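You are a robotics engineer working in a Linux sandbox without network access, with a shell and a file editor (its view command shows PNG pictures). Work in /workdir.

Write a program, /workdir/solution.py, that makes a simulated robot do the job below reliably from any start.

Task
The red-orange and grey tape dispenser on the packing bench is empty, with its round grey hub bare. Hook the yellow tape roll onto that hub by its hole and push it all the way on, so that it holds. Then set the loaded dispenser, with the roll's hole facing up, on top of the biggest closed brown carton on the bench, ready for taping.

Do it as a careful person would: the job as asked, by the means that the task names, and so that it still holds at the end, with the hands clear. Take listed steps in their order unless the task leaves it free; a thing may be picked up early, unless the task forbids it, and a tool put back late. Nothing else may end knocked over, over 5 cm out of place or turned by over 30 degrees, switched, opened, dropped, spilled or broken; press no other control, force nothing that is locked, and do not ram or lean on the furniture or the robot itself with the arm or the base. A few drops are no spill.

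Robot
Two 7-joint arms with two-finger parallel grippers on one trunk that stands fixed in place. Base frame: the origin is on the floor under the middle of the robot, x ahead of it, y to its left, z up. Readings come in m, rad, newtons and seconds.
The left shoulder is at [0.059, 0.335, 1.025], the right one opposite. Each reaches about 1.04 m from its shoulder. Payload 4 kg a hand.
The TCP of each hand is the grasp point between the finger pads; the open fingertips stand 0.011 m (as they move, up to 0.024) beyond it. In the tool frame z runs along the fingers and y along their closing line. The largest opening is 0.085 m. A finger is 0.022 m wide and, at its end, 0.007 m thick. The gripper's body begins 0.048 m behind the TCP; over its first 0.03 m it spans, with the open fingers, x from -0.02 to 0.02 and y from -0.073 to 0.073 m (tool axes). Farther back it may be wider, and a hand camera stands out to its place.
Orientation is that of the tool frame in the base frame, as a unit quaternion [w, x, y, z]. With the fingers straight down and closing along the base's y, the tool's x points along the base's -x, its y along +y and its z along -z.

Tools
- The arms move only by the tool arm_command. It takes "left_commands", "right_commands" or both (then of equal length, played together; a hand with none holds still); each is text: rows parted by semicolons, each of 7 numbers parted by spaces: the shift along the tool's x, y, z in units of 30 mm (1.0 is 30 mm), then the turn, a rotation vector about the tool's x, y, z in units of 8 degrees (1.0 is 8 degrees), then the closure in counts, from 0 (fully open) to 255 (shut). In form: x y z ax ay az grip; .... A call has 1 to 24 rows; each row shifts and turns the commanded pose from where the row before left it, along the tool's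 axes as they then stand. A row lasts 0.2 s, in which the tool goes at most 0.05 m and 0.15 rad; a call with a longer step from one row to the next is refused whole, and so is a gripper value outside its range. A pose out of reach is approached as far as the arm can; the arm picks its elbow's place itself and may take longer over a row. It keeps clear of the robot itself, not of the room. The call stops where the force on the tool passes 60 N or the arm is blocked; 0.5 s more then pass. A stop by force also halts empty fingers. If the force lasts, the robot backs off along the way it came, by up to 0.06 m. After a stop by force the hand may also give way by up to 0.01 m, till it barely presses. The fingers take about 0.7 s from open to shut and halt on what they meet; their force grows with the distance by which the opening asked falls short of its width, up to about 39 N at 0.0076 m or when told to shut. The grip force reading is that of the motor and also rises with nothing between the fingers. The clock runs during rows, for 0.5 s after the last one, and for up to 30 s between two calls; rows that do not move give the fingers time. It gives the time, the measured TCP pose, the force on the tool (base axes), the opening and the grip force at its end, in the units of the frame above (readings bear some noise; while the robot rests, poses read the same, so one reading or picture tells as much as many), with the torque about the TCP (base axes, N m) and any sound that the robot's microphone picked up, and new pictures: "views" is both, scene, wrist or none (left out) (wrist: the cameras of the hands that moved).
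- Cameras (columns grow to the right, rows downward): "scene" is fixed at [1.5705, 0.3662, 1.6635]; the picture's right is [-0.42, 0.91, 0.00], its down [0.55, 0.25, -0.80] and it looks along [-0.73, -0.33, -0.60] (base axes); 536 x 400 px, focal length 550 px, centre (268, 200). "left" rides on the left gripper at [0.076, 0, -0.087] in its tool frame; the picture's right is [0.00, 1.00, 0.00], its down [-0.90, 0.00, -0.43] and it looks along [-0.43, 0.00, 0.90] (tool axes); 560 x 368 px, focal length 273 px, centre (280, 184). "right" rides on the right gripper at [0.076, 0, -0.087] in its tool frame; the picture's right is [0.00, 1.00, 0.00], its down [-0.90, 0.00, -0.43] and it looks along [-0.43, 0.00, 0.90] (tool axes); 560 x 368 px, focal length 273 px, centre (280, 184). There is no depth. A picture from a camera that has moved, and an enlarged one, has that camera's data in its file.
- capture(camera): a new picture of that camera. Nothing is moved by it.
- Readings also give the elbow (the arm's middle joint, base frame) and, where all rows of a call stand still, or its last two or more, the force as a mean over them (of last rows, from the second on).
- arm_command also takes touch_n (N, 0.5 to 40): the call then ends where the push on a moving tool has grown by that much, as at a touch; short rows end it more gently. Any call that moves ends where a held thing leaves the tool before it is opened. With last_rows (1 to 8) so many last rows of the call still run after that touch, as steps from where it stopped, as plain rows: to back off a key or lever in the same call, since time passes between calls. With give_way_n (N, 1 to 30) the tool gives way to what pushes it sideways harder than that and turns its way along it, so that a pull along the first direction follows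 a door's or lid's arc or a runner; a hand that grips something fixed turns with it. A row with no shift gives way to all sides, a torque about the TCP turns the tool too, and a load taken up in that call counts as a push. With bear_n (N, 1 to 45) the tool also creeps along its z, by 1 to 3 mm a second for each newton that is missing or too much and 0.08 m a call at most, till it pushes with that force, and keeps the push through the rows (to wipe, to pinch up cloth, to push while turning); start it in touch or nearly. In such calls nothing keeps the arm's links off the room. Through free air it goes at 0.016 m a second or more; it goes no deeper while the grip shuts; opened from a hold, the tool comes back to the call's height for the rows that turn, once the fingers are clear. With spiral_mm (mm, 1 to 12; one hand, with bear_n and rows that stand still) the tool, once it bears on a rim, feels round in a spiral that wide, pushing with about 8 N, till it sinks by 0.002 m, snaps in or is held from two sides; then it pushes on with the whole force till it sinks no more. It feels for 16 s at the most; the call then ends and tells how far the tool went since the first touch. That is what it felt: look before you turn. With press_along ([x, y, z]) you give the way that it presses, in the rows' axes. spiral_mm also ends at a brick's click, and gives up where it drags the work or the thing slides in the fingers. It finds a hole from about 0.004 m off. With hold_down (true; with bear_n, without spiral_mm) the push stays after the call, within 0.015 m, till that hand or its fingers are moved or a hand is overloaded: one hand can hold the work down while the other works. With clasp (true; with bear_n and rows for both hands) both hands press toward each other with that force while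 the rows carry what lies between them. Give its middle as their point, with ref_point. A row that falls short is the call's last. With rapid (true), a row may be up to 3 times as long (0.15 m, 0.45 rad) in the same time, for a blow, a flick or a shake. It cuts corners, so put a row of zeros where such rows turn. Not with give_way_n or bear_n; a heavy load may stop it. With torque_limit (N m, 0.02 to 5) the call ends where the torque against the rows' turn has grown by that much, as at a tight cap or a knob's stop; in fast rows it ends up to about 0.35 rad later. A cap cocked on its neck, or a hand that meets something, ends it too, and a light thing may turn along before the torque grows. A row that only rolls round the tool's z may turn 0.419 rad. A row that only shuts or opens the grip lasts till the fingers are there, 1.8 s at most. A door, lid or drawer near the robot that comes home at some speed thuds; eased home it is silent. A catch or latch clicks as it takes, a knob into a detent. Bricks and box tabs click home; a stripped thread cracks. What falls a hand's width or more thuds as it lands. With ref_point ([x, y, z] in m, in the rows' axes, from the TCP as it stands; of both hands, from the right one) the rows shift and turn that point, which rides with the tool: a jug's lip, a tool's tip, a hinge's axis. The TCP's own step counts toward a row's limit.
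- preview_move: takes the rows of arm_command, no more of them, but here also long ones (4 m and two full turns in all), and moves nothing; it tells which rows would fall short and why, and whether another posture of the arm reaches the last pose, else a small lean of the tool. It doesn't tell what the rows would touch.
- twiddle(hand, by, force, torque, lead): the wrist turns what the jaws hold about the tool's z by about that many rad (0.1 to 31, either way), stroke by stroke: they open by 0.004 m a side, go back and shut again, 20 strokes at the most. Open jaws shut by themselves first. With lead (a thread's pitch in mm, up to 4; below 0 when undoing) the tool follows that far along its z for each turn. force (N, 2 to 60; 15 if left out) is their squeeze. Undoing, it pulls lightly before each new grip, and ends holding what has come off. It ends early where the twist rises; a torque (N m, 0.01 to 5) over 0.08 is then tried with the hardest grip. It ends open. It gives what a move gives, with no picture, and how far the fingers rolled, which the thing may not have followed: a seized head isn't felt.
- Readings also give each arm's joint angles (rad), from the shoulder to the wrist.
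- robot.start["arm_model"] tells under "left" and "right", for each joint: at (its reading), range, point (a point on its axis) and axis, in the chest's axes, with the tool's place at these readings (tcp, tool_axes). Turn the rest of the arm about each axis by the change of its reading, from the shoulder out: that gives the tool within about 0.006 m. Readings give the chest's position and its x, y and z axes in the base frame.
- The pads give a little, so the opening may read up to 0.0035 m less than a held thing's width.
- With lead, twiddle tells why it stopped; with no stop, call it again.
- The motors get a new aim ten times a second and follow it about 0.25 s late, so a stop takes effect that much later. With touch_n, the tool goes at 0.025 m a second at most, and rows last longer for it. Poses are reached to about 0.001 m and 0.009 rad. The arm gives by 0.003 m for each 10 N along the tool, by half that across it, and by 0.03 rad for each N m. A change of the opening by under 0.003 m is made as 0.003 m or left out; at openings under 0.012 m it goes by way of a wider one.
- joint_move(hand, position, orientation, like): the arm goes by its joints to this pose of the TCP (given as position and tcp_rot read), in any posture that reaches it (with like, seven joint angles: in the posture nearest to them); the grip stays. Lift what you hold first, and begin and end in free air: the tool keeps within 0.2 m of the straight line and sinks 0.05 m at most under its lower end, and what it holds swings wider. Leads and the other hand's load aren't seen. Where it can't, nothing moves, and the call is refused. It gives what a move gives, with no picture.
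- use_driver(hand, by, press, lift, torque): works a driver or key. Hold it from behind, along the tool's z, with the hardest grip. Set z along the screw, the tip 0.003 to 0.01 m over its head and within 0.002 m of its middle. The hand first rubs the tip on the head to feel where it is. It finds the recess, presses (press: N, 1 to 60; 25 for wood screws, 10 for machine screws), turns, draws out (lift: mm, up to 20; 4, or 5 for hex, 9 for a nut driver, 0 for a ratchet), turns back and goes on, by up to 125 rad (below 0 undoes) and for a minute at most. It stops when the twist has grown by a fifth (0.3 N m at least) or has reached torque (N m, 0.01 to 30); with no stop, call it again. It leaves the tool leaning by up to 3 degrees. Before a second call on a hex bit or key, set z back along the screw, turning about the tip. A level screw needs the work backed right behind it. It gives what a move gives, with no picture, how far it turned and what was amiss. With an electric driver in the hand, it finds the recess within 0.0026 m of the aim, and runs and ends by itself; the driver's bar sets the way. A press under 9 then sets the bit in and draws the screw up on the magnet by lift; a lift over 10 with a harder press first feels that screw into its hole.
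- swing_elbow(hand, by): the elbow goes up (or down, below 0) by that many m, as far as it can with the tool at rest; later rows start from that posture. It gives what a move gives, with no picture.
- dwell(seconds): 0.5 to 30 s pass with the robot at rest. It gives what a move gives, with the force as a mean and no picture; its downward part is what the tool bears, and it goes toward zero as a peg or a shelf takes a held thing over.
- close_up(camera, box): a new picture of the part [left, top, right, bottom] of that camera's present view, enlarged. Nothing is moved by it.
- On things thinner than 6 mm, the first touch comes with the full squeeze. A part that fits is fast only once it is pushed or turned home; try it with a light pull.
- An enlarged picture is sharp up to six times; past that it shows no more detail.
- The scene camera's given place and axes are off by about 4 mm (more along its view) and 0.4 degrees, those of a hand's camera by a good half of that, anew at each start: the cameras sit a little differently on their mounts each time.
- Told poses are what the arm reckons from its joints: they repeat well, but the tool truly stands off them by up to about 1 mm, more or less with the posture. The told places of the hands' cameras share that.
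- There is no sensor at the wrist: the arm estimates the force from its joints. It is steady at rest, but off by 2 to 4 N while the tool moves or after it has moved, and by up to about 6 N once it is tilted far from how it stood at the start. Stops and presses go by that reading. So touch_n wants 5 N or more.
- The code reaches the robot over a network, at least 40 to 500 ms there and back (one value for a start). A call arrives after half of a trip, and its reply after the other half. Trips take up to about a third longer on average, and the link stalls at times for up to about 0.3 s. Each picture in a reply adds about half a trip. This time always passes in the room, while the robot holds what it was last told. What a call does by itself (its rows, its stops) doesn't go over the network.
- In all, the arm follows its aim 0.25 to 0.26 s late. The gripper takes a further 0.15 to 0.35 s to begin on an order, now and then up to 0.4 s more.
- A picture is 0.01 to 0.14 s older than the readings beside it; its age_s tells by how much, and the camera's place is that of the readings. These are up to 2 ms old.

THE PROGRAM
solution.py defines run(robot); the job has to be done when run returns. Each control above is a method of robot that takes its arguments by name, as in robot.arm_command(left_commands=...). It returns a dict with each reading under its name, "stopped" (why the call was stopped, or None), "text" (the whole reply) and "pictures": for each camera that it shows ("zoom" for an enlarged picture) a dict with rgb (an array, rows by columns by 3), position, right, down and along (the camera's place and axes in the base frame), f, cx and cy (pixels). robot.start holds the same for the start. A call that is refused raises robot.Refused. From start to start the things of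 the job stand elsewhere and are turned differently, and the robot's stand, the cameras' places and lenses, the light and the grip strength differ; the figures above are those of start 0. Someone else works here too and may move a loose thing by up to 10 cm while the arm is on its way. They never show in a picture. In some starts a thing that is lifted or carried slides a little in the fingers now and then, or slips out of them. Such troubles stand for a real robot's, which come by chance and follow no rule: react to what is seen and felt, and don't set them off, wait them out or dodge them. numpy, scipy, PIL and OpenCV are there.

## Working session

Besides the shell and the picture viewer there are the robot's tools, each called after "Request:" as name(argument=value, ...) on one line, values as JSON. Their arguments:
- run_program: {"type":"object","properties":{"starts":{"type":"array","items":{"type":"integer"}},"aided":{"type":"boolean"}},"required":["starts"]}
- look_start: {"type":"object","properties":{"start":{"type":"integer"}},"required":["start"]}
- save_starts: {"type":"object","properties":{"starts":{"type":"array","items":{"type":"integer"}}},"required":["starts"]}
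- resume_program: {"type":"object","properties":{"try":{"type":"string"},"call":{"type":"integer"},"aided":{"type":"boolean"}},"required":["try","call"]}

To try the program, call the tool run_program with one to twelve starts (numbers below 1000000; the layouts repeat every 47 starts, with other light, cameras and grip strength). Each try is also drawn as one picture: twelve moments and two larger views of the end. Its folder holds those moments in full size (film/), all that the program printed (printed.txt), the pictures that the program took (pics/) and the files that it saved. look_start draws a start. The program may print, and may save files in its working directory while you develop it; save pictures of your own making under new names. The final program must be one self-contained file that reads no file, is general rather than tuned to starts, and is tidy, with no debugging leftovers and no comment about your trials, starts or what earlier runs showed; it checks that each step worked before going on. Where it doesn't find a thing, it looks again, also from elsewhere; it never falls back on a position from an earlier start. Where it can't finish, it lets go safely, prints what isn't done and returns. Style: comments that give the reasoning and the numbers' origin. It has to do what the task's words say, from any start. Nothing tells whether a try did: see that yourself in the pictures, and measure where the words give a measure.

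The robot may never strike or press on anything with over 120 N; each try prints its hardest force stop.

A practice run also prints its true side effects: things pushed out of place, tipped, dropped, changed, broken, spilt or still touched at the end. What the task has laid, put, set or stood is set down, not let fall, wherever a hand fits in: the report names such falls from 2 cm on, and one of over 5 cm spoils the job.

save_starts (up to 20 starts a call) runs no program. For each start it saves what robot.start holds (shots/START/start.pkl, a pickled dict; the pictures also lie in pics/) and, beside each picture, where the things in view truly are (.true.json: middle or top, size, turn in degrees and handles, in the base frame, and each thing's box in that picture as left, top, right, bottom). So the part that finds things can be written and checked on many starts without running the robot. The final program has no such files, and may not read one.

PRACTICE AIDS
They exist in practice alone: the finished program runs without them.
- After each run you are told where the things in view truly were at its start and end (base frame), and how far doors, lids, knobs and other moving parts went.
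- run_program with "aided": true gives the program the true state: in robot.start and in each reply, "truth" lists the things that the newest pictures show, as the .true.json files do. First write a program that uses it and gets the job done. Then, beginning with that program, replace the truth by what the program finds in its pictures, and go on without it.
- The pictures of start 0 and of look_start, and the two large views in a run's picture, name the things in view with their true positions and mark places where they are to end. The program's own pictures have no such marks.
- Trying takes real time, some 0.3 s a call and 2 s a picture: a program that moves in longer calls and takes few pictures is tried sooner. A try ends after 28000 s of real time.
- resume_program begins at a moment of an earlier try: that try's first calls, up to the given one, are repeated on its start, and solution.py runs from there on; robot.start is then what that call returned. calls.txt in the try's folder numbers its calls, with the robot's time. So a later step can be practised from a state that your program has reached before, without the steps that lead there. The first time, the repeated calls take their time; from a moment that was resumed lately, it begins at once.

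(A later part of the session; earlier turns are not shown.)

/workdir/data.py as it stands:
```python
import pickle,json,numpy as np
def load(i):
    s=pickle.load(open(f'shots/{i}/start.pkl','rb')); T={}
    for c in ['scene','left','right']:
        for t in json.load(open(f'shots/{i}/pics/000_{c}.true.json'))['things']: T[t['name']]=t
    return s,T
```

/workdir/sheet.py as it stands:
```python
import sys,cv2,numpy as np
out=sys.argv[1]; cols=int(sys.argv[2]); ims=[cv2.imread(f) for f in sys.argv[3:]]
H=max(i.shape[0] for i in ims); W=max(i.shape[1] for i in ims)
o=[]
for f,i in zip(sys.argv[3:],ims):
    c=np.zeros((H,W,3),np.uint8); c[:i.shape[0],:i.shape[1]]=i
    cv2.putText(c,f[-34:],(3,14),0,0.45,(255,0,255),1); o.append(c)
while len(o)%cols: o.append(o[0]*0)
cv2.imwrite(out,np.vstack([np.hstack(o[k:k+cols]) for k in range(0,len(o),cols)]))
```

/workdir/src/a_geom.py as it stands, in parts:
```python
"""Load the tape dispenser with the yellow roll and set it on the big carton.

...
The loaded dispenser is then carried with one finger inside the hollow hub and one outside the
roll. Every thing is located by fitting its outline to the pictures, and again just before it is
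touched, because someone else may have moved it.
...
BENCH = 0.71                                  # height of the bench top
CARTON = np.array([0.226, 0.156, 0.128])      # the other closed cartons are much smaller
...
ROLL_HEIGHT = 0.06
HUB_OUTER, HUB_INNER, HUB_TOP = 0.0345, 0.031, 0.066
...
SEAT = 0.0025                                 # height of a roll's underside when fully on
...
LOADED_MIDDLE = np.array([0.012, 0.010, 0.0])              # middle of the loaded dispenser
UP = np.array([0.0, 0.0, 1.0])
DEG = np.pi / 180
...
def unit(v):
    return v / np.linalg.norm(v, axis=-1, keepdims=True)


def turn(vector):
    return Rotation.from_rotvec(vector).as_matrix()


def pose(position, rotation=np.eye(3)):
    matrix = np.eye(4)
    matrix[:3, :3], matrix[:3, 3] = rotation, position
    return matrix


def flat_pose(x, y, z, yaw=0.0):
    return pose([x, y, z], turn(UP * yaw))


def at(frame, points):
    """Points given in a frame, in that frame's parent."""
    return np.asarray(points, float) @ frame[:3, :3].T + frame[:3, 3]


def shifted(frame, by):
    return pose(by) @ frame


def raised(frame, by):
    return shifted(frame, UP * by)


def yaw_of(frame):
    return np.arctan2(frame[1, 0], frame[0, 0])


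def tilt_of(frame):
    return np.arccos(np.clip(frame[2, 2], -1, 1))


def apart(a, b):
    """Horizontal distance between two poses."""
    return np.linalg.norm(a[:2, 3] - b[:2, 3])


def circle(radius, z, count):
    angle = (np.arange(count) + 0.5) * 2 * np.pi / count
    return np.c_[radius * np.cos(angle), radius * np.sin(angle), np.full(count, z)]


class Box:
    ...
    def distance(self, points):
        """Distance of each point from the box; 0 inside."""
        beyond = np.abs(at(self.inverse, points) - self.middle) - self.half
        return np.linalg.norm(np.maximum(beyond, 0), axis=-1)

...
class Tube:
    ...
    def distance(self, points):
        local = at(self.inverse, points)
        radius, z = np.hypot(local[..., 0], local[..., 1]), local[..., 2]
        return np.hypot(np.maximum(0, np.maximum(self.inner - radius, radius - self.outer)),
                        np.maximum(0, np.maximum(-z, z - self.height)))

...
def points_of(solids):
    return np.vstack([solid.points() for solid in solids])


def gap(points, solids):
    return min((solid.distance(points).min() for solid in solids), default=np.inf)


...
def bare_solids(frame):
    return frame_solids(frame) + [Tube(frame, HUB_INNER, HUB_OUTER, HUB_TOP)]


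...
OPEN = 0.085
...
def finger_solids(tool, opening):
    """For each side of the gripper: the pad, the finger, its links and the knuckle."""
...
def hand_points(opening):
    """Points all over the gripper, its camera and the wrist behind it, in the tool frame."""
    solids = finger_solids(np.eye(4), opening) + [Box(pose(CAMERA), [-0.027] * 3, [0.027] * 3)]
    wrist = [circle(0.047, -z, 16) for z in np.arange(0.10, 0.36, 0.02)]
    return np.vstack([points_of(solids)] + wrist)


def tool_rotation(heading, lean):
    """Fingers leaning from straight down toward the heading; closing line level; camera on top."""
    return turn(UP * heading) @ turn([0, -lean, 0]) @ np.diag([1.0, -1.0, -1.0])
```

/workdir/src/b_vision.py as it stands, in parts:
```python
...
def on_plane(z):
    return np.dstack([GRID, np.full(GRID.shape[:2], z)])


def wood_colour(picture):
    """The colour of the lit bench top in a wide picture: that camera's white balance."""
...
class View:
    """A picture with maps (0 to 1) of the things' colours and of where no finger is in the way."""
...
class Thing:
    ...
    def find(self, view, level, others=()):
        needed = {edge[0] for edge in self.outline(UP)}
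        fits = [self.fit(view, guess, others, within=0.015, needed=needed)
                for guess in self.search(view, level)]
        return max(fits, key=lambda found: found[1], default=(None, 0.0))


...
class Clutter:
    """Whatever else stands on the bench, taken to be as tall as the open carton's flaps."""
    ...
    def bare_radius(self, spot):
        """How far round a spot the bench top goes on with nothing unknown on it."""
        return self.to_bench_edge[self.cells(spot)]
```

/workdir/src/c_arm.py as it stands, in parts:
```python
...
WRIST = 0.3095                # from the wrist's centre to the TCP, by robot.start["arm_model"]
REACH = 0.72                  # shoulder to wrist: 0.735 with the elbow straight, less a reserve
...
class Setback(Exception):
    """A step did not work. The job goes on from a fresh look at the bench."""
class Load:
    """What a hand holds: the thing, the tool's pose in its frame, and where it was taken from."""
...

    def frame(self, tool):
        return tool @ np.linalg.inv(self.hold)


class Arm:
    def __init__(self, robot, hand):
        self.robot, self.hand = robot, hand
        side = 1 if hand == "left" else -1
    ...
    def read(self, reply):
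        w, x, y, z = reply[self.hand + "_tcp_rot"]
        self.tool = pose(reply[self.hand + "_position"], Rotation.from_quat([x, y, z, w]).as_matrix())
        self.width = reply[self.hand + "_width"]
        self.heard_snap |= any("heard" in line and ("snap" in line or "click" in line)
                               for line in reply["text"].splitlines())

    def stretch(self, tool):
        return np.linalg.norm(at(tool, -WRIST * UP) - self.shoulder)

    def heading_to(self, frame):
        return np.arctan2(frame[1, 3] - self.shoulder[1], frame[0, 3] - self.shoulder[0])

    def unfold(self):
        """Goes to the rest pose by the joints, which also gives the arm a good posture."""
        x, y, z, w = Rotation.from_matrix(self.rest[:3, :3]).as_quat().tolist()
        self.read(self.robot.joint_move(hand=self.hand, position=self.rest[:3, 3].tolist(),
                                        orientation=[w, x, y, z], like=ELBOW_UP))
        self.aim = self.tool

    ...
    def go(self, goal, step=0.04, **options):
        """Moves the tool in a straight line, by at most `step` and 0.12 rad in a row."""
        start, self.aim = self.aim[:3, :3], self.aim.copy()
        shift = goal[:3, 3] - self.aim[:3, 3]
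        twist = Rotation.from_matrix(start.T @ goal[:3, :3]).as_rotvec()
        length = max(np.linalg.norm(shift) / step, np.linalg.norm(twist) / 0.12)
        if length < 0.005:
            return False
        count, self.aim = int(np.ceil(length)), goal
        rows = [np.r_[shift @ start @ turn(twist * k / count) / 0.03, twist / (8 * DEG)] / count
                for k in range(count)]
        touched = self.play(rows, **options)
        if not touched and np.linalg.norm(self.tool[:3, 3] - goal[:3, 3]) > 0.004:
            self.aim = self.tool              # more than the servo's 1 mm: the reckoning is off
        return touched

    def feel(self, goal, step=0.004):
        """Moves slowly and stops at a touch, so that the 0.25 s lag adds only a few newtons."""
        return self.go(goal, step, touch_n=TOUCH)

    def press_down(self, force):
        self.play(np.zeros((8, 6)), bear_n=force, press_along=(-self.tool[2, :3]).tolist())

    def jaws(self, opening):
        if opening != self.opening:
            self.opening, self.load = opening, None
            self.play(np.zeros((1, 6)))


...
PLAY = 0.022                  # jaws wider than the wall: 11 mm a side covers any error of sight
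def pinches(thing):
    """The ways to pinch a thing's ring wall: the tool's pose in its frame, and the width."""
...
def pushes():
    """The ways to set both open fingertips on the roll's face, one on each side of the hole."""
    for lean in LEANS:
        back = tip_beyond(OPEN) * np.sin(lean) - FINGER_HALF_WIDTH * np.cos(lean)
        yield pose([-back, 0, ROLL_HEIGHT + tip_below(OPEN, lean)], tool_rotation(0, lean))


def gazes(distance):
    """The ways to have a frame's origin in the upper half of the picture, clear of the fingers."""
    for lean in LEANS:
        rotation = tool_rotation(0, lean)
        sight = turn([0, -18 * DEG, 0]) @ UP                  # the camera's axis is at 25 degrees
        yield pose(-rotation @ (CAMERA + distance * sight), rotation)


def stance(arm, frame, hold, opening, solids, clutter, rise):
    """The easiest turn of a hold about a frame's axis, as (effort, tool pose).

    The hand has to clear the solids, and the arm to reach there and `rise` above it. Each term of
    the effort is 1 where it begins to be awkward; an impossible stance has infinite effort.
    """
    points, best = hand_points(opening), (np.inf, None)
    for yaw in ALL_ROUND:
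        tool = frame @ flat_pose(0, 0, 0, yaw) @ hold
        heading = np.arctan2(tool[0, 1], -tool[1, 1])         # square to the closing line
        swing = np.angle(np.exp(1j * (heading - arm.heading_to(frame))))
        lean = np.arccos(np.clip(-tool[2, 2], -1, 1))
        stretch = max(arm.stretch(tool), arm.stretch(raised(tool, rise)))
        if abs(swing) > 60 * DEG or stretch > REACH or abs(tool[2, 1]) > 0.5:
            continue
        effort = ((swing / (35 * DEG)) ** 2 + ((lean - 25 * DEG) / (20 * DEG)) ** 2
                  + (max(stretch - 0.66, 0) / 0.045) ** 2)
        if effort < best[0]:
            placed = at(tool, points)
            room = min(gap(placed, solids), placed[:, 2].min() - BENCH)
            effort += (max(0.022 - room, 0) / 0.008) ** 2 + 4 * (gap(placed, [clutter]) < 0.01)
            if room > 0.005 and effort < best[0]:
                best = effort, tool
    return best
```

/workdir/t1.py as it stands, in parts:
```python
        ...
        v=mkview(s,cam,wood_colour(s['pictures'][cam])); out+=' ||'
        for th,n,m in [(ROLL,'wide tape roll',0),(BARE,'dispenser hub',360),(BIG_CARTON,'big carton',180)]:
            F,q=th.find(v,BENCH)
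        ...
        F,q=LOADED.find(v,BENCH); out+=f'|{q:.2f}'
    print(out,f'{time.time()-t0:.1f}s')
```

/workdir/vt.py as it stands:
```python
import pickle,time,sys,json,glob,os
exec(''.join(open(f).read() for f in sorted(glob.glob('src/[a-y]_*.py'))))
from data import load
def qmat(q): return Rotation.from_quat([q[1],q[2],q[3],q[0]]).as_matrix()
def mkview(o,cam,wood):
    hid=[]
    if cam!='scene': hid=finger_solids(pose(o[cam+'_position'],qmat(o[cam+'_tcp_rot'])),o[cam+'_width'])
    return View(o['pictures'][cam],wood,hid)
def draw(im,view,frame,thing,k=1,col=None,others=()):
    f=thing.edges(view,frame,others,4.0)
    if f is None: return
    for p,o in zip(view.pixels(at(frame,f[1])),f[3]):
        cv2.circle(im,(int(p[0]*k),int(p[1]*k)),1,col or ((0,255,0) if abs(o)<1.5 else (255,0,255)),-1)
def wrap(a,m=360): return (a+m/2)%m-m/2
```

```bash
cd /workdir; python3 - <<'E'
p='src/c_arm.py'; s=open(p).read()
s=s.replace('''    def frame(self, tool):
        return tool @ np.linalg.inv(self.hold)
''','''    def frame(self, tool):
        return tool @ np.linalg.inv(self.hold)

    def levelled(self, tool, position):
        """The tool pose that has the thing upright at a position, turned as it is at `tool`."""
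        return flat_pose(*position, yaw_of(self.frame(tool))) @ self.hold
''')
s=s.replace('''    def heading_to(self, frame):''','''    def within_reach(self, tool):
        """A tool pose, drawn in toward the shoulder as far as need be."""
        inward = unit((self.shoulder - at(tool, -WRIST * UP)) * [1, 1, 0])
        return shifted(tool, inward * 1.1 * max(self.stretch(tool) - REACH, 0))

    def heading_to(self, frame):''')
s=s.replace('''        start, self.aim = self.aim[:3, :3], self.aim.copy()
        shift = goal[:3, 3] - self.aim[:3, 3]
''','''        start, shift = self.aim[:3, :3], goal[:3, 3] - self.aim[:3, 3]
''')
s=s.replace('''    points, best = hand_points(opening), (np.inf, None)
''','''    points, best = hand_points(opening), (np.inf, None)
    solids = [solid for solid in solids                       # rings on the axis are to be touched
              if isinstance(solid, Box) or apart(solid.frame, frame) > 0.02]
''')
a=s.index('def gazes'); b=s.index('def stance')
s=s[:a]+s[b:]
open(p,'w').write(s)
E
cat > src/d_job.py <<'E'
# ---- The job -------------------------------------------------------------------------------
SEEN = 0.5                    # right fits have a support of 0.55 to 0.95, wrong ones under 0.4
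HOVER = 0.06                  # this far over its goal, a hand clears the thing and sees all of it
MARGIN = 0.018                # kept between a moving hand or load and everything else
THREADED = HUB_TOP + 0.025 - ROLL_HEIGHT      # a held roll's height when a finger meets the hub
CARTON_TOP = BENCH + CARTON[2]


def solids_of(where, but=None):
    return [solid for thing, frame in where.items() if thing is not but
            for solid in thing.solids(frame)]


def goal_of(where, thing):
    """Where the job wants the roll or the loaded dispenser."""
    return raised(where[BARE], THREADED) if thing is ROLL else raised(where[BIG_CARTON], CARTON[2])


class Job:
    def __init__(self, robot):
        self.robot = robot
        self.arms = [Arm(robot, "left"), Arm(robot, "right")]
        self.wood = {camera: wood_colour(picture)
                     for camera, picture in robot.start["pictures"].items()}
        self.where = {}                       # the poses of the things that no hand holds
        self.clutter = None
        self.pushed_home = self.set_on_carton = False

    # -- Seeing --
    def view(self, arm=None):
        """A new picture from a hand's camera, or from the scene camera."""
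        camera = arm.hand if arm else "scene"
        picture = self.robot.capture(camera=camera)["pictures"][camera]
        if self.wood.get(camera) is None:
            self.wood[camera] = wood_colour(picture)
        wood = next((w for w in [self.wood[camera], *self.wood.values()] if w is not None), None)
        if wood is None:
            raise Setback("the bench top isn't in sight")
        return View(picture, wood, finger_solids(arm.tool, arm.width) if arm else ())

    def lookouts(self):
        """Views of the bench: from the three cameras' usual places, then from elsewhere."""
        yield [self.view()] + [self.view(arm) for arm in self.arms]
        for forward, inward, lean in ((0.22, 0.2, 40), (0.0, 0.3, 20), (0.15, -0.05, 30)):
            for arm in self.arms:
                shift = [forward, -inward * np.sign(arm.shoulder[1]), 0]
                arm.go(pose(arm.rest[:3, 3] + shift, tool_rotation(0, lean * DEG)))
                view = self.view(arm)
                arm.go(arm.rest)
                yield [view]

    def survey(self):
        """Finds the things of the job afresh, each where it is seen best."""
        found, views = {}, []
        wanted = [(BIG_CARTON, BENCH), (LOADED, BENCH), (LOADED, CARTON_TOP)]
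        if not self.pushed_home:
            wanted = wanted[:2] + [(ROLL, BENCH), (BARE, BENCH)]
        for fresh in self.lookouts():
            views += fresh
            for thing, level in wanted:
                for view in fresh:
                    frame, support = thing.find(view, level)
                    if support > found.get(thing, (None, SEEN))[1]:
                        found[thing] = frame, support
            things = (LOADED, BIG_CARTON) if LOADED in found or self.pushed_home else (ROLL, BARE, BIG_CARTON)
            if all(thing in found for thing in things):
                self.where = {thing: found[thing][0] for thing in things}
                self.clutter = Clutter(views, solids_of(self.where))
                return
        raise Setback("not found: " + ", ".join(t.name for t in things if t not in found))

    def follow(self, thing, view, freedom=SLIDING):
        """Brings a thing's pose up to date. Tells whether it was still about where it had been."""
        before = self.where[thing]
        level = BENCH if before[2, 3] < BENCH + 0.05 else CARTON_TOP
        screens = solids_of(self.where, but=thing)
        for arm in self.arms:
            screens += arm.load.thing.solids(arm.load.frame(arm.tool)) if arm.load else []
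        frame, support = thing.fit(view, before, screens, freedom, within=0.02)
        if support > SEEN:
            self.where[thing] = frame
            return apart(frame, before) < 0.025
        for arm in [None] + [arm for arm in self.arms if not arm.load]:
            frame, support = thing.find(self.view(arm), level, screens)
            if support > SEEN:
                self.where[thing] = frame
                return False
        raise Setback(f"the {thing.name} is no longer where it was")

    def check_hold(self, arm, view):
        """Measures how the load sits in the fingers now: it may have slid."""
        load = arm.load
        fits = [load.thing.fit(view, load.frame(arm.tool), (), FREE, within)
                for within in (0.004, 0.012)]
        frame, support = max(fits, key=lambda found: found[1])
        if support < SEEN:
            raise Setback(f"the {load.thing.name} doesn't sit in the fingers as it should")
        load.hold = np.linalg.inv(frame) @ arm.tool

    # -- Moving --
    def clears(self, arm, tools):
        """Whether a hand and its load keep their distance from everything at these poses."""
        points = hand_points(arm.width)
        if arm.load:
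            points = np.vstack([points, points_of(arm.load.thing.solids(arm.load.frame(np.eye(4))))])
        points = np.vstack([at(tool, points) for tool in tools])
        return min(gap(points, solids_of(self.where) + [self.clutter]), points[:, 2].min() - BENCH) > MARGIN

    def travel(self, arm, goal):
        """Goes up, across and down, no higher than it takes to pass everything."""
        for other in self.arms:
            if other is not arm and goal is not arm.rest and apart(other.aim, other.rest) > 0.05:
                self.travel(other, other.rest)
        start = arm.aim
        for height in np.arange(min(start[2, 3], goal[2, 3]), 1.1, 0.01):
            a, b = (arm.within_reach(raised(end, max(height - end[2, 3], 0))) for end in (start, goal))
            if self.clears(arm, between(a, b, 20)):
                break
        for waypoint in (a, b, goal):
            arm.go(waypoint, 0.025 if arm.load else 0.04)

    def plan(self, where, thing, target):
        """The easiest way to carry a thing to a target: the arm, its tool pose and the width."""
        least, best = np.inf, None
        rise = max(target[2, 3] - where[thing][2, 3], 0) + HOVER
        for arm in self.arms:
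            for hold, width in pinches(thing):
                effort, tool = stance(arm, where[thing], hold, width + PLAY, solids_of(where), self.clutter, rise)
                if effort < least:
                    effort += stance(arm, target, hold, width + PLAY, solids_of(where, but=thing), self.clutter, HOVER)[0]
                    if effort < least:
                        least, best = effort, (arm, tool, width)
        return best

    def placing(self, arm, target):
        """The easiest tool pose that has the load at a target."""
        load = arm.load
        tool = stance(arm, target, load.hold, load.width + PLAY, solids_of(self.where), self.clutter, HOVER)[1]
        if tool is None:
            raise Setback(f"the {load.thing.name} can't be put there as it is held")
        return tool

    # -- The steps --
    def take(self, thing, target):
        """Picks a thing up with a hand and a hold that also suit the target. Returns the arm."""
        looked = None
        for _ in range(5):
            plan = self.plan(self.where, thing, target)
            if plan is None:
                raise Setback(f"no hand has room to carry the {thing.name}")
            arm, tool, width = plan
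            if arm is looked and apart(arm.aim, tool) < 0.03:
                break
            self.travel(arm, raised(tool, HOVER))
            arm.jaws(width + PLAY)
            looked = arm if self.follow(thing, self.view(arm)) else None
        else:
            raise Setback(f"the {thing.name} doesn't stay in sight")
        arm.jaws(width + PLAY)
        arm.go(raised(tool, 0.04), 0.015)
        if arm.feel(tool):
            raise Setback(f"a finger met something on its way to the {thing.name}")
        arm.jaws(0)
        if abs(arm.width - width) > 0.007:
            raise Setback(f"the fingers didn't get the {thing.name} by its wall")
        frame = self.where.pop(thing)
        arm.load = Load(thing, np.linalg.inv(frame) @ arm.tool, frame, arm.width)
        arm.go(raised(arm.aim, 0.02), 0.007)
        return arm

    def let_go(self, arm):
        """Opens the fingers and draws them straight up out of the thing."""
        load = arm.load
        self.where[load.thing] = load.frame(arm.tool)
        arm.jaws(load.width + PLAY)
        arm.go(raised(arm.aim, HOVER), 0.015)

    def set_down(self, arm, position):
        """Lowers the load till it stands at a position. Tells whether it came to stand there."""
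        tool = arm.load.levelled(arm.tool, position)
        arm.go(raised(tool, 0.012), 0.01)
        if arm.feel(raised(tool, -0.015), 0.003) and abs(arm.tool[2, 3] - tool[2, 3]) < 0.009:
            self.let_go(arm)
            return True
        arm.go(raised(tool, 0.03), 0.01)
        return False

    def carry(self, arm, target):
        self.travel(arm, raised(self.placing(arm, target), 0.025))
        for _ in range(3):
            self.check_hold(arm, self.view(arm))
            if self.set_down(arm, target[:3, 3]):
                return
        raise Setback(f"the {arm.load.thing.name} doesn't come to stand")

    def thread_roll(self):
        arm = self.take(ROLL, goal_of(self.where, ROLL))
        for _ in range(6):
            # Over the hub the roll hides it, so both are measured in one picture from beside it.
            tool = self.placing(arm, goal_of(self.where, ROLL))
            aside = unit((arm.load.frame(tool)[:3, 3] - tool[:3, 3]) * [1, 1, 0])
            beside = shifted(tool, 0.13 * aside - 0.04 * unit(tool[:3, 2] * [1, 1, 0]) + 0.07 * UP)
            while not self.clears(arm, [arm.within_reach(beside)]):
                beside = raised(beside, 0.01)
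            self.travel(arm, arm.within_reach(beside))
            view = self.view(arm)
            self.check_hold(arm, view)
            if not self.follow(BARE, view, LEVEL):
                continue
            rim = at(self.where[BARE], HUB_TOP * UP)
            self.travel(arm, arm.load.levelled(arm.tool, rim + 0.035 * UP))
            self.check_hold(arm, self.view(arm))
            entry = arm.load.levelled(arm.tool, rim)
            arm.go(raised(entry, 0.008), 0.01)
            touched = arm.feel(raised(entry, -0.05), 0.003)
            if touched and entry[2, 3] - arm.tool[2, 3] > 0.015:
                arm.go(raised(arm.aim, 0.003))
                self.let_go(arm)
                del self.where[ROLL]
                hub = self.where.pop(BARE)
                self.where[LOADED] = raised(hub, BENCH - hub[2, 3])
                return
            arm.go(raised(entry, 0.035), 0.01)
        raise Setback("the roll doesn't go onto the hub")

    def push_home(self):
        for _ in range(3):
            seat = raised(self.where[LOADED], SEAT)
            effort, tool, arm = min(((*stance(arm, seat, hold, OPEN, solids_of(self.where), self.clutter, HOVER), arm)
                                     for arm in self.arms for hold in pushes()), key=lambda way: way[0])
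            if tool is None:
                raise Setback("no hand has room to push the roll on")
            self.travel(arm, raised(tool, HOVER))
            arm.jaws(OPEN)
            view = self.view(arm)
            roll, support = ROLL.fit(view, seat, bare_solids(self.where[LOADED]), LEVEL, 0.02)
            if support > SEEN and apart(roll, seat) < 0.02:
                break
            self.follow(LOADED, view)
        else:
            raise Setback("the roll isn't on the hub")
        tool = shifted(tool, (roll[:3, 3] - seat[:3, 3]) * [1, 1, 0])
        arm.go(raised(tool, roll[2, 3] - seat[2, 3] + 0.012), 0.015)
        arm.feel(raised(tool, -0.01), 0.003)
        for force in (15, 25, 35, 45):
            if any(arm.heard_snap for arm in self.arms):
                break
            arm.press_down(force)
        proud = arm.tool[2, 3] - tool[2, 3]
        arm.go(raised(arm.aim, HOVER), 0.015)
        if proud > 0.005:
            raise Setback("the roll isn't all the way on")
        self.pushed_home = True

    def deliver(self):
        arm = self.take(LOADED, goal_of(self.where, LOADED))
        for _ in range(5):
            tool = self.placing(arm, goal_of(self.where, LOADED))
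            off_middle = arm.load.frame(tool)[:3, :3] @ LOADED_MIDDLE
            self.travel(arm, raised(shifted(tool, -off_middle), 0.025))
            self.check_hold(arm, self.view(arm))
            if self.follow(BIG_CARTON, self.view()):
                if self.set_down(arm, goal_of(self.where, LOADED)[:3, 3] - off_middle):
                    self.set_on_carton = True
                    return
        raise Setback("the dispenser doesn't come to stand on the carton")

    def within_means(self, where):
        """Whether what is left of the job can be done with the things standing so."""
        if BARE in where:
            if self.plan(where, ROLL, goal_of(where, ROLL)) is None:
                return False
            where = {LOADED: where[BARE], BIG_CARTON: where[BIG_CARTON]}
        return self.plan(where, LOADED, goal_of(where, LOADED)) is not None

    def bring_near(self):
        """Moves the dispenser to a bare spot where both hands can work."""
        thing = BARE if BARE in self.where else LOADED
        spots = on_plane(BENCH)[::7, ::7].reshape(-1, 3)
        for spot in spots[np.argsort(np.linalg.norm(spots[:, :2] - [0.70, 0.05], axis=1))][:150]:
            if self.clutter.bare_radius(spot) > 0.09 and gap(spot[None], solids_of(self.where, but=thing)) > 0.135:
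                target = pose(spot, self.where[thing][:3, :3])
                if self.plan(self.where, thing, target) and self.within_means({**self.where, thing: target}):
                    self.carry(self.take(thing, target), target)
                    return
        raise Setback("the dispenser stands where the hands can't work on it")

    def is_done(self):
        if not (self.set_on_carton and LOADED in self.where):
            return False
        off = at(self.where[LOADED], LOADED_MIDDLE) - goal_of(self.where, LOADED)[:3, 3]
        return np.linalg.norm(off) < 0.05

    def work(self):
        self.set_on_carton = False
        if not self.within_means(self.where):
            self.bring_near()
        if BARE in self.where:
            self.thread_roll()
        if not self.pushed_home:
            self.push_home()
        self.deliver()

    def stand_back(self):
        """Puts back whatever is still held and takes both hands out of the way."""
        for arm in self.arms:
            if arm.load:
                self.carry(arm, arm.load.origin)
            if apart(arm.aim, arm.rest) > 0.01:
                arm.jaws(max(arm.opening, min(arm.width + PLAY, OPEN)))
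                arm.go(arm.within_reach(raised(arm.aim, max(0.93 - arm.aim[2, 3], 0))), 0.02)
                self.travel(arm, arm.rest)
            arm.jaws(OPEN)


def run(robot):
    job = Job(robot)
    for arm in job.arms:
        arm.unfold()
    for _ in range(6):
        try:
            job.survey()
            if job.is_done():
                print("Done: the loaded dispenser stands on the big carton.")
                return
            job.work()
        except Setback as setback:
            print("Setback:", setback)
        job.stand_back()
E
python3 - <<'E'
p='/workdir/src/a_geom.py'; s=open(p).read()
s=s.replace('''def circle(radius''','''def between(a, b, count):
    """Poses evenly spaced from one to another, both included."""
    twist = Rotation.from_matrix(a[:3, :3].T @ b[:3, :3]).as_rotvec()
    return [pose(a[:3, 3] * (1 - t) + b[:3, 3] * t, a[:3, :3] @ turn(twist * t))
            for t in np.linspace(0, 1, count)]


def circle(radius''')
open(p,'w').write(s)
E
cat > t3.py <<'E'
exec(open('vt.py').read())
class R: pass
ims=[]
for i in range(int(sys.argv[1]),47,2):
    s,T=load(i); r=R(); r.start=s; j=Job(r); t0=time.time()
    V=[mkview(s,c,j.wood[c]) for c in ['scene','left','right']]
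    roll=max((ROLL.find(v,BENCH) for v in V),key=lambda f:f[1])[0]
    j.where={ROLL:roll,BARE:flat_pose(*T['dispenser hub']['centre'][:2],BENCH,T['tape dispenser']['yaw']*DEG),BIG_CARTON:flat_pose(*T['big carton']['centre'][:2],BENCH,T['big carton']['yaw']*DEG)}
    j.clutter=Clutter(V,solids_of(j.where)); t0=time.time()
    out=f'{i:2d} hub {j.where[BARE][:2,3].round(2)} carton {j.where[BIG_CARTON][:2,3].round(2)}'
    for w,th in [(j.where,ROLL),({LOADED:j.where[BARE],BIG_CARTON:j.where[BIG_CARTON]},LOADED)]:
        p=j.plan(w,th,goal_of(w,th))
        if p is None: out+=' | NONE'; continue
        arm,tool,width=p; hold=np.linalg.inv(w[th])@tool
        e1,_=stance(arm,w[th],hold,width+PLAY,solids_of(w),j.clutter,0.06+(0.13 if th is LOADED else 0.03))
        e2,t2=stance(arm,goal_of(w,th),hold,width+PLAY,solids_of(w,th),j.clutter,HOVER)
        sw=lambda t,f: wrap((np.arctan2(t[0,1],-t[1,1])-arm.heading_to(f))/DEG)
        out+=f' | {arm.hand:5s} lean {np.arccos(-tool[2,2])/DEG:.0f} sw {sw(tool,w[th]):4.0f} {sw(t2,goal_of(w,th)):4.0f} e {e1:4.1f} {e2:4.1f}'
    print(out,f'{time.time()-t0:.1f}s')
    im=np.dstack([j.clutter.to_clutter==0,j.clutter.to_bench_edge>0,np.any([x.distance(on_plane(BENCH+0.01))==0 for x in solids_of(j.where)],0)]).astype(np.uint8)*255
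    cv2.imwrite(f'v/cl{i:02d}.png',im[::-1,::-1,::-1])
E
export OMP_NUM_THREADS=1; (python3 t3.py 0 > v/o0.txt &  python3 t3.py 1 > v/o1.txt; wait); sort -n v/o0.txt v/o1.txt; python3 sheet.py v/a.png 6 v/cl??.png
```

```text
 0 hub [0.86 0.07] carton [ 0.84 -0.16] | left  lean 35 sw   -1    1 e  0.3  0.3 | right lean 45 sw    4    2 e  1.5  1.0 0.6s
 1 hub [ 0.92 -0.  ] carton [ 0.68 -0.18] | left  lean 45 sw   -3   -5 e  1.0  1.8 | right lean 45 sw   -7    2 e  2.5  1.0 0.4s
 2 hub [0.64 0.07] carton [ 0.83 -0.19] | left  lean 25 sw   -4    2 e  0.0  0.0 | right lean 30 sw   -1    1 e  0.1  0.1 0.7s
 3 hub [ 0.81 -0.02] carton [ 0.74 -0.29] | left  lean 30 sw    1   -3 e  0.1  0.2 | right lean 30 sw    5    3 e  0.4  0.1 0.6s
 4 hub [0.92 0.09] carton [ 0.64 -0.2 ] | left  lean 40 sw   -4    5 e  0.6  1.2 | left  lean 45 sw    5    1 e  1.4  1.0 0.6s
 5 hub [0.84 0.06] carton [ 0.83 -0.27] | left  lean 30 sw   -1   -8 e  0.1  0.2 | right lean 40 sw   -6   -4 e  1.2  0.6 0.4s
 6 hub [ 0.62 -0.06] carton [ 0.83 -0.28] | left  lean 25 sw    2    0 e  0.0  0.0 | right lean 25 sw    3   -5 e  0.0  0.1 0.8s
 7 hub [0.64 0.07] carton [ 0.92 -0.13] | left  lean 25 sw   -0   -1 e  0.0  0.0 | right lean 40 sw    4   -9 e  0.6  1.4 0.5s
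 8 hub [0.63 0.19] carton [ 0.96 -0.17] | left  lean 25 sw    3   -3 e  0.0  0.0 | right lean 45 sw   -4    4 e  1.0  2.0 0.7s
 9 hub [ 0.59 -0.13] carton [ 0.96 -0.18] | left  lean 25 sw   -2    1 e  0.0  0.0 | right lean 45 sw    3    8 e  1.0  2.0 0.5s
10 hub [ 0.6  -0.01] carton [ 0.7  -0.24] | left  lean 25 sw    3   -4 e  0.0  0.0 | right lean 25 sw   -3    1 e  0.0  0.0 0.7s
11 hub [0.84 0.1 ] carton [ 0.81 -0.13] | left  lean 30 sw   -1    2 e  0.1  0.1 | left  lean 40 sw   -6    4 e  0.6  1.4 0.4s
12 hub [ 0.59 -0.08] carton [ 0.91 -0.26] | left  lean 25 sw    1    3 e  0.0  0.0 | right lean 35 sw    4   -7 e  0.3  0.8 0.8s
13 hub [0.76 0.06] carton [ 0.87 -0.28] | left  lean 25 sw    3   -3 e  0.0  0.0 | right lean 35 sw    2    0 e  0.3  0.3 0.5s
14 hub [ 0.8  -0.03] carton [ 0.88 -0.26] | left  lean 30 sw   -2    3 e  0.1  0.1 | right lean 35 sw    2    2 e  0.3  0.3 0.7s
15 hub [0.64 0.15] carton [ 0.96 -0.1 ] | left  lean 25 sw   -3    2 e  0.0  0.0 | right lean 45 sw    9    6 e  1.2  2.6 0.5s
16 hub [0.76 0.05] carton [ 0.67 -0.25] | left  lean 25 sw    1    1 e  0.0  0.0 | right lean 30 sw   -2   -0 e  0.1  0.1 0.8s
17 hub [0.66 0.12] carton [ 0.91 -0.24] | left  lean 25 sw   -2   -1 e  0.0  0.0 | right lean 40 sw   -2    6 e  0.6  0.7 0.5s
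18 hub [0.82 0.03] carton [ 0.89 -0.29] | left  lean 30 sw    1    6 e  0.1  0.1 | right lean 35 sw   -9   -3 e  0.6  0.4 0.8s
19 hub [0.91 0.01] carton [ 0.6  -0.04] | left  lean 40 sw    3  -11 e  0.6  1.6 | left  lean 45 sw  -11   -4 e  1.9  1.0 0.4s
20 hub [0.6  0.12] carton [ 0.76 -0.23] | left  lean 25 sw    3    2 e  0.0  0.0 | right lean 25 sw    4    4 e  0.0  0.0 0.9s
21 hub [0.62 0.08] carton [ 0.9  -0.26] | left  lean 25 sw   -1   -3 e  0.0  0.0 | right lean 35 sw  -16    6 e  0.5  0.5 0.6s
22 hub [0.88 0.1 ] carton [ 0.78 -0.16] | left  lean 35 sw    1   -5 e  0.3  0.4 | left  lean 40 sw   -5   -8 e  0.6  1.0 0.6s
23 hub [0.7 0.1] carton [ 0.84 -0.26] | left  lean 25 sw   -3   -2 e  0.1  0.0 | right lean 30 sw   -0   -3 e  0.1  0.1 0.6s
24 hub [ 0.6  -0.06] carton [ 0.7 -0.3] | left  lean 25 sw   -0   -4 e  0.0  0.0 | right lean 25 sw   -4   -2 e  0.0  0.0 0.8s
25 hub [0.69 0.11] carton [ 0.69 -0.19] | left  lean 25 sw    0   -3 e  0.0  0.0 | right lean 30 sw   -2   -0 e  0.1  0.1 0.5s
26 hub [0.76 0.11] carton [ 1.   -0.13] | left  lean 25 sw  -37    2 e  1.1  0.0 | right lean 55 sw   -9   -5 e  2.3  3.4 0.8s
27 hub [ 0.64 -0.14] carton [ 0.94 -0.17] | left  lean 25 sw    1   -2 e  0.0  0.0 | right lean 40 sw    4   -4 e  0.6  2.0 0.7s
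28 hub [0.89 0.18] carton [ 0.94 -0.15] | left  lean 35 sw    3   -3 e  0.3  0.3 | NONE 0.6s
29 hub [0.89 0.04] carton [ 0.84 -0.27] | left  lean 40 sw    4   -9 e  0.6  0.8 | right lean 45 sw   -4    2 e  2.0  1.0 0.6s
30 hub [ 0.83 -0.12] carton [ 0.72 -0.32] | right lean 30 sw   -5    3 e  0.3  0.1 | right lean 30 sw   -5    4 e  0.2  0.1 0.8s
31 hub [ 0.64 -0.07] carton [ 0.64 -0.31] | left  lean 25 sw    2    2 e  0.0  0.0 | right lean 25 sw   -2   -3 e  0.0  0.0 0.7s
32 hub [0.9  0.05] carton [ 0.82 -0.23] | left  lean 40 sw    2   10 e  0.6  0.8 | right lean 45 sw    6   -0 e  2.4  1.0 0.6s
33 hub [0.87 0.13] carton [ 0.76 -0.26] | left  lean 30 sw   -1   -6 e  0.1  0.3 | left  lean 45 sw    2  -11 e  1.0  1.9 0.6s
34 hub [0.91 0.04] carton [ 0.98 -0.24] | left  lean 40 sw   -3  -11 e  0.6  1.4 | right lean 50 sw   -5   -5 e  2.3  2.1 0.6s
35 hub [0.59 0.12] carton [ 0.79 -0.15] | left  lean 25 sw   -1   -1 e  0.0  0.0 | right lean 25 sw    1   -1 e  0.0  0.0 0.8s
36 hub [0.67 0.01] carton [ 0.74 -0.27] | left  lean 25 sw   -2    3 e  0.0  0.0 | right lean 25 sw    2   -1 e  0.0  0.0 0.8s
37 hub [ 0.72 -0.  ] carton [ 0.97 -0.11] | left  lean 25 sw    2    4 e  0.0  0.0 | right lean 50 sw   14   -4 e  2.2  2.6 0.9s
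38 hub [0.72 0.04] carton [ 1.  -0.2] | left  lean 25 sw   -2    4 e  0.0  0.0 | right lean 50 sw   -2   10 e  1.7  3.2 0.8s
39 hub [0.74 0.13] carton [ 0.72 -0.19] | left  lean 25 sw   -4    0 e  0.0  0.0 | right lean 35 sw   -3    2 e  0.3  0.3 0.5s
40 hub [ 0.61 -0.09] carton [ 0.8  -0.33] | left  lean 25 sw    1   -2 e  0.0  0.0 | right lean 25 sw   -0    3 e  0.0  0.0 0.8s
41 hub [0.85 0.01] carton [ 0.86 -0.21] | left  lean 35 sw    2   -6 e  0.3  0.4 | right lean 45 sw  -35   -2 e  3.1  1.0 0.4s
42 hub [0.86 0.18] carton [ 0.88 -0.17] | left  lean 30 sw   -3   -1 e  0.1  0.1 | right lean 50 sw   -5   -1 e  3.3  1.6 0.6s
43 hub [ 0.8  -0.05] carton [ 0.69 -0.26] | left  lean 30 sw    3  -10 e  0.1  0.3 | right lean 30 sw   21    3 e  0.4  0.1 0.5s
44 hub [0.93 0.12] carton [ 0.81 -0.31] | left  lean 40 sw    1   -1 e  0.6  1.3 | NONE 0.6s
45 hub [0.7  0.03] carton [ 0.93 -0.24] | left  lean 25 sw   -4    0 e  0.0  0.0 | right lean 40 sw    1    7 e  0.6  1.0 0.6s
46 hub [0.74 0.05] carton [ 0.77 -0.2 ] | left  lean 25 sw   -3   -3 e  0.0  0.0 | right lean 30 sw    0   -4 e  0.1  0.1 0.8s
```

View /workdir/v/a.png

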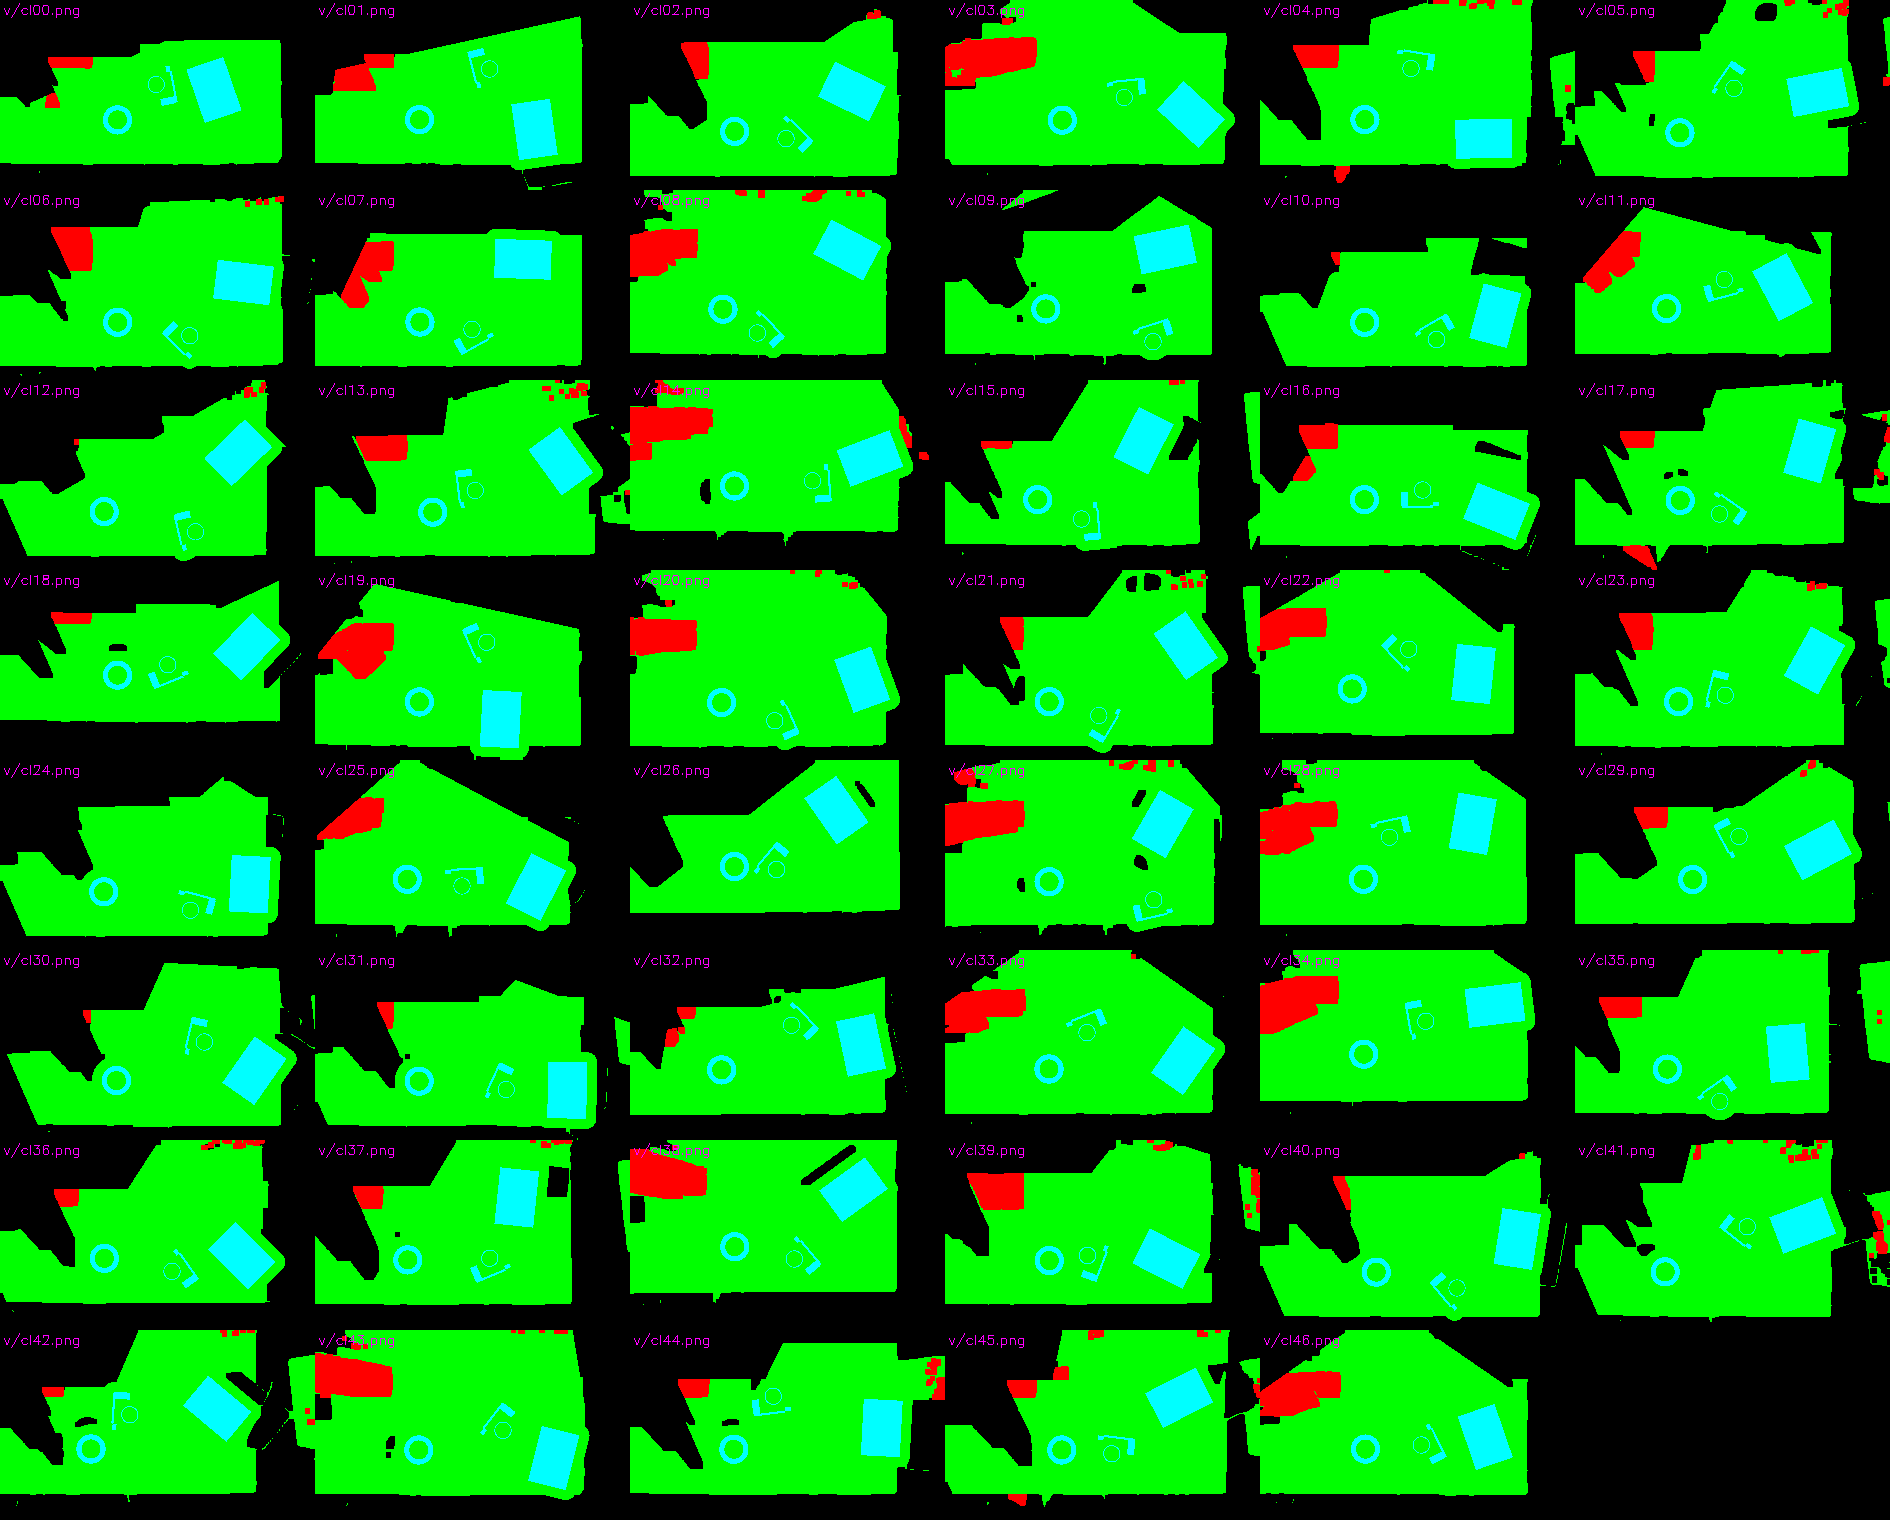

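```bash
cd /workdir; df -h . | tail -1; cat runs/007_start0/calls.txt | head -20; cat runs/007_start0/pics/066_right.json; cat > src/z_dev.py <<'E'


# ================= development logging =================
import pickle as _pk, time as _tm, traceback as _tb
_LOG = []; _S = {'truth': {}, 'n': 0, 'depth': 0}
_NAMES = {'roll': 'wide tape roll', 'dispenser': 'dispenser hub', 'loaded dispenser': 'dispenser hub', 'big carton': 'big carton'}
class _Proxy:
    def __init__(s, r): s.r = r; s.start = r.start; s.Refused = r.Refused
    def __getattr__(s, name):
        def call(**kw):
            o = getattr(s.r, name)(**kw); _S['n'] += 1
            if 'truth' in o and name == 'capture':
                _S['truth'] = T = {t['name']: t for t in o['truth']}
                print(f"[{_S['n']}] capture {kw['camera']}", ' '.join(f"{n.split()[-1]}={T[n]['centre']}/{T[n].get('yaw')}/{T[n].get('tilt')}" for n in ['wide tape roll', 'tape dispenser', 'big carton'] if n in T))
            elif name == 'capture': print(f"[{_S['n']}] capture {kw['camera']}")
            else:
                h = kw.get('hand') or ('left' if 'left_commands' in kw else 'right')
                opts = {k: v for k, v in kw.items() if k in ('touch_n', 'bear_n')}
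                rows = kw.get(h + '_commands', '').count(';') + 1
                print(f"[{_S['n']}] t{o['clock']} {h} {name[:5]} r{rows} {opts or ''} p{o[h+'_position']} F{o[h+'_force']} w{o[h+'_width']} q{np.round(o[h+'_joint angles'],1).tolist()}")
            for l in o['text'].split('\n'):
                if l.strip() and not l.startswith(('clock', 'left_', 'right_', 'chest', 'left joints', 'right joints', 'picture', 'truth')): print('      !', l[:200])
            return o
        return call
def _wrap(cls, name, after):
    f = getattr(cls, name)
    def g(*a, **k):
        _S['depth'] += 1
        try: r = f(*a, **k)
        finally: _S['depth'] -= 1
        after(r, *a, **k); return r
    setattr(cls, name, g)
def _fitlog(kind):
    def after(r, thing, view, x, *a, **k):
        if _S['depth']: return
        F, q = r; T = getattr(view, 'truth', {}).get(_NAMES[thing.name]); e = ''
        if F is None: return
        if T:
            h = {'wide tape roll': 0.03, 'dispenser hub': 0.033, 'big carton': 0.065}[T['name']]
            e = f"err {np.round((at(F, UP*h) - T['centre'])*1000, 1)}"
        _LOG.append(dict(kind=kind, n=view.n, thing=thing.name, guess=x, frame=F, q=q))
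        print(f"      {kind} [{view.n}] {thing.name} q{q:.2f} {np.round(F[:3,3],4)} yaw {yaw_of(F)/DEG:.0f} tilt {tilt_of(F)/DEG:.1f} {e}")
    return after
_wrap(Thing, 'fit', _fitlog('fit')); _wrap(Thing, 'find', _fitlog('find'))
_view = Job.view
def _v(job, arm=None):
    v = _view(job, arm); v.n = _S['n']; v.truth = _S['truth']; cam = arm.hand if arm else 'scene'
    _LOG.append(dict(kind='view', n=v.n, cam=cam, tool=arm.tool if arm else None, width=arm.width if arm else None, truth=v.truth, wood=job.wood.get(cam), step=_S.get('step'),
                     where={t.name: f for t, f in job.where.items()}, loads=[(a.load.thing.name, a.load.frame(a.tool)) for a in job.arms if a.load]))
    return v
Job.view = _v
def _announce(name):
    f = getattr(Job, name)
    def g(*a, **k):
        print('==', name); _S['step'] = name; return f(*a, **k)
    setattr(Job, name, g)
for _n in ['survey', 'take', 'thread_roll', 'push_home', 'deliver', 'bring_near', 'stand_back', 'set_down', 'let_go']:
    if hasattr(Job, _n): _announce(_n)
_run = run
def run(robot):
    try: _run(_Proxy(robot))
    except Exception: print(_tb.format_exc())
    _pk.dump(_LOG, open('log.pkl', 'wb'))
E
cat > mk.sh <<'E'
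#!/bin/bash
cd /workdir; if [ "$1" = final ]; then cat src/[a-y]_*.py > solution.py; else cat src/[a-z]_*.py > solution.py; fi; python3 -m py_compile solution.py && wc -l solution.py
E
chmod +x mk.sh; ./mk.sh
```

```text
/dev/vda        252G  1.7G   80G   2% /
1 9.3 s joint_move
2 17.4 s joint_move
3 19.5 s arm_command
4 22.4 s arm_command
5 24.3 s arm_command
6 25.9 s arm_command
7 25.9 s capture
8 28.1 s arm_command
9 28.1 s capture
10 29.1 s arm_command
11 29.1 s capture
12 30.3 s arm_command
13 31.1 s arm_command
14 32.0 s arm_command
15 32.8 s arm_command
16 33.5 s arm_command
17 34.5 s arm_command
18 35.5 s arm_command
19 36.2 s arm_command
20 37.2 s arm_command
{"position": [0.827, 0.1002, 0.8972], "right": [0.4511, -0.8924, 0.0007], "down": [-0.8099, -0.4097, -0.4198], "along": [0.375, 0.1888, -0.9076], "f": 272.6, "cx": 280.0, "cy": 184.0, "age_s": 0.101}1078 solution.py
```

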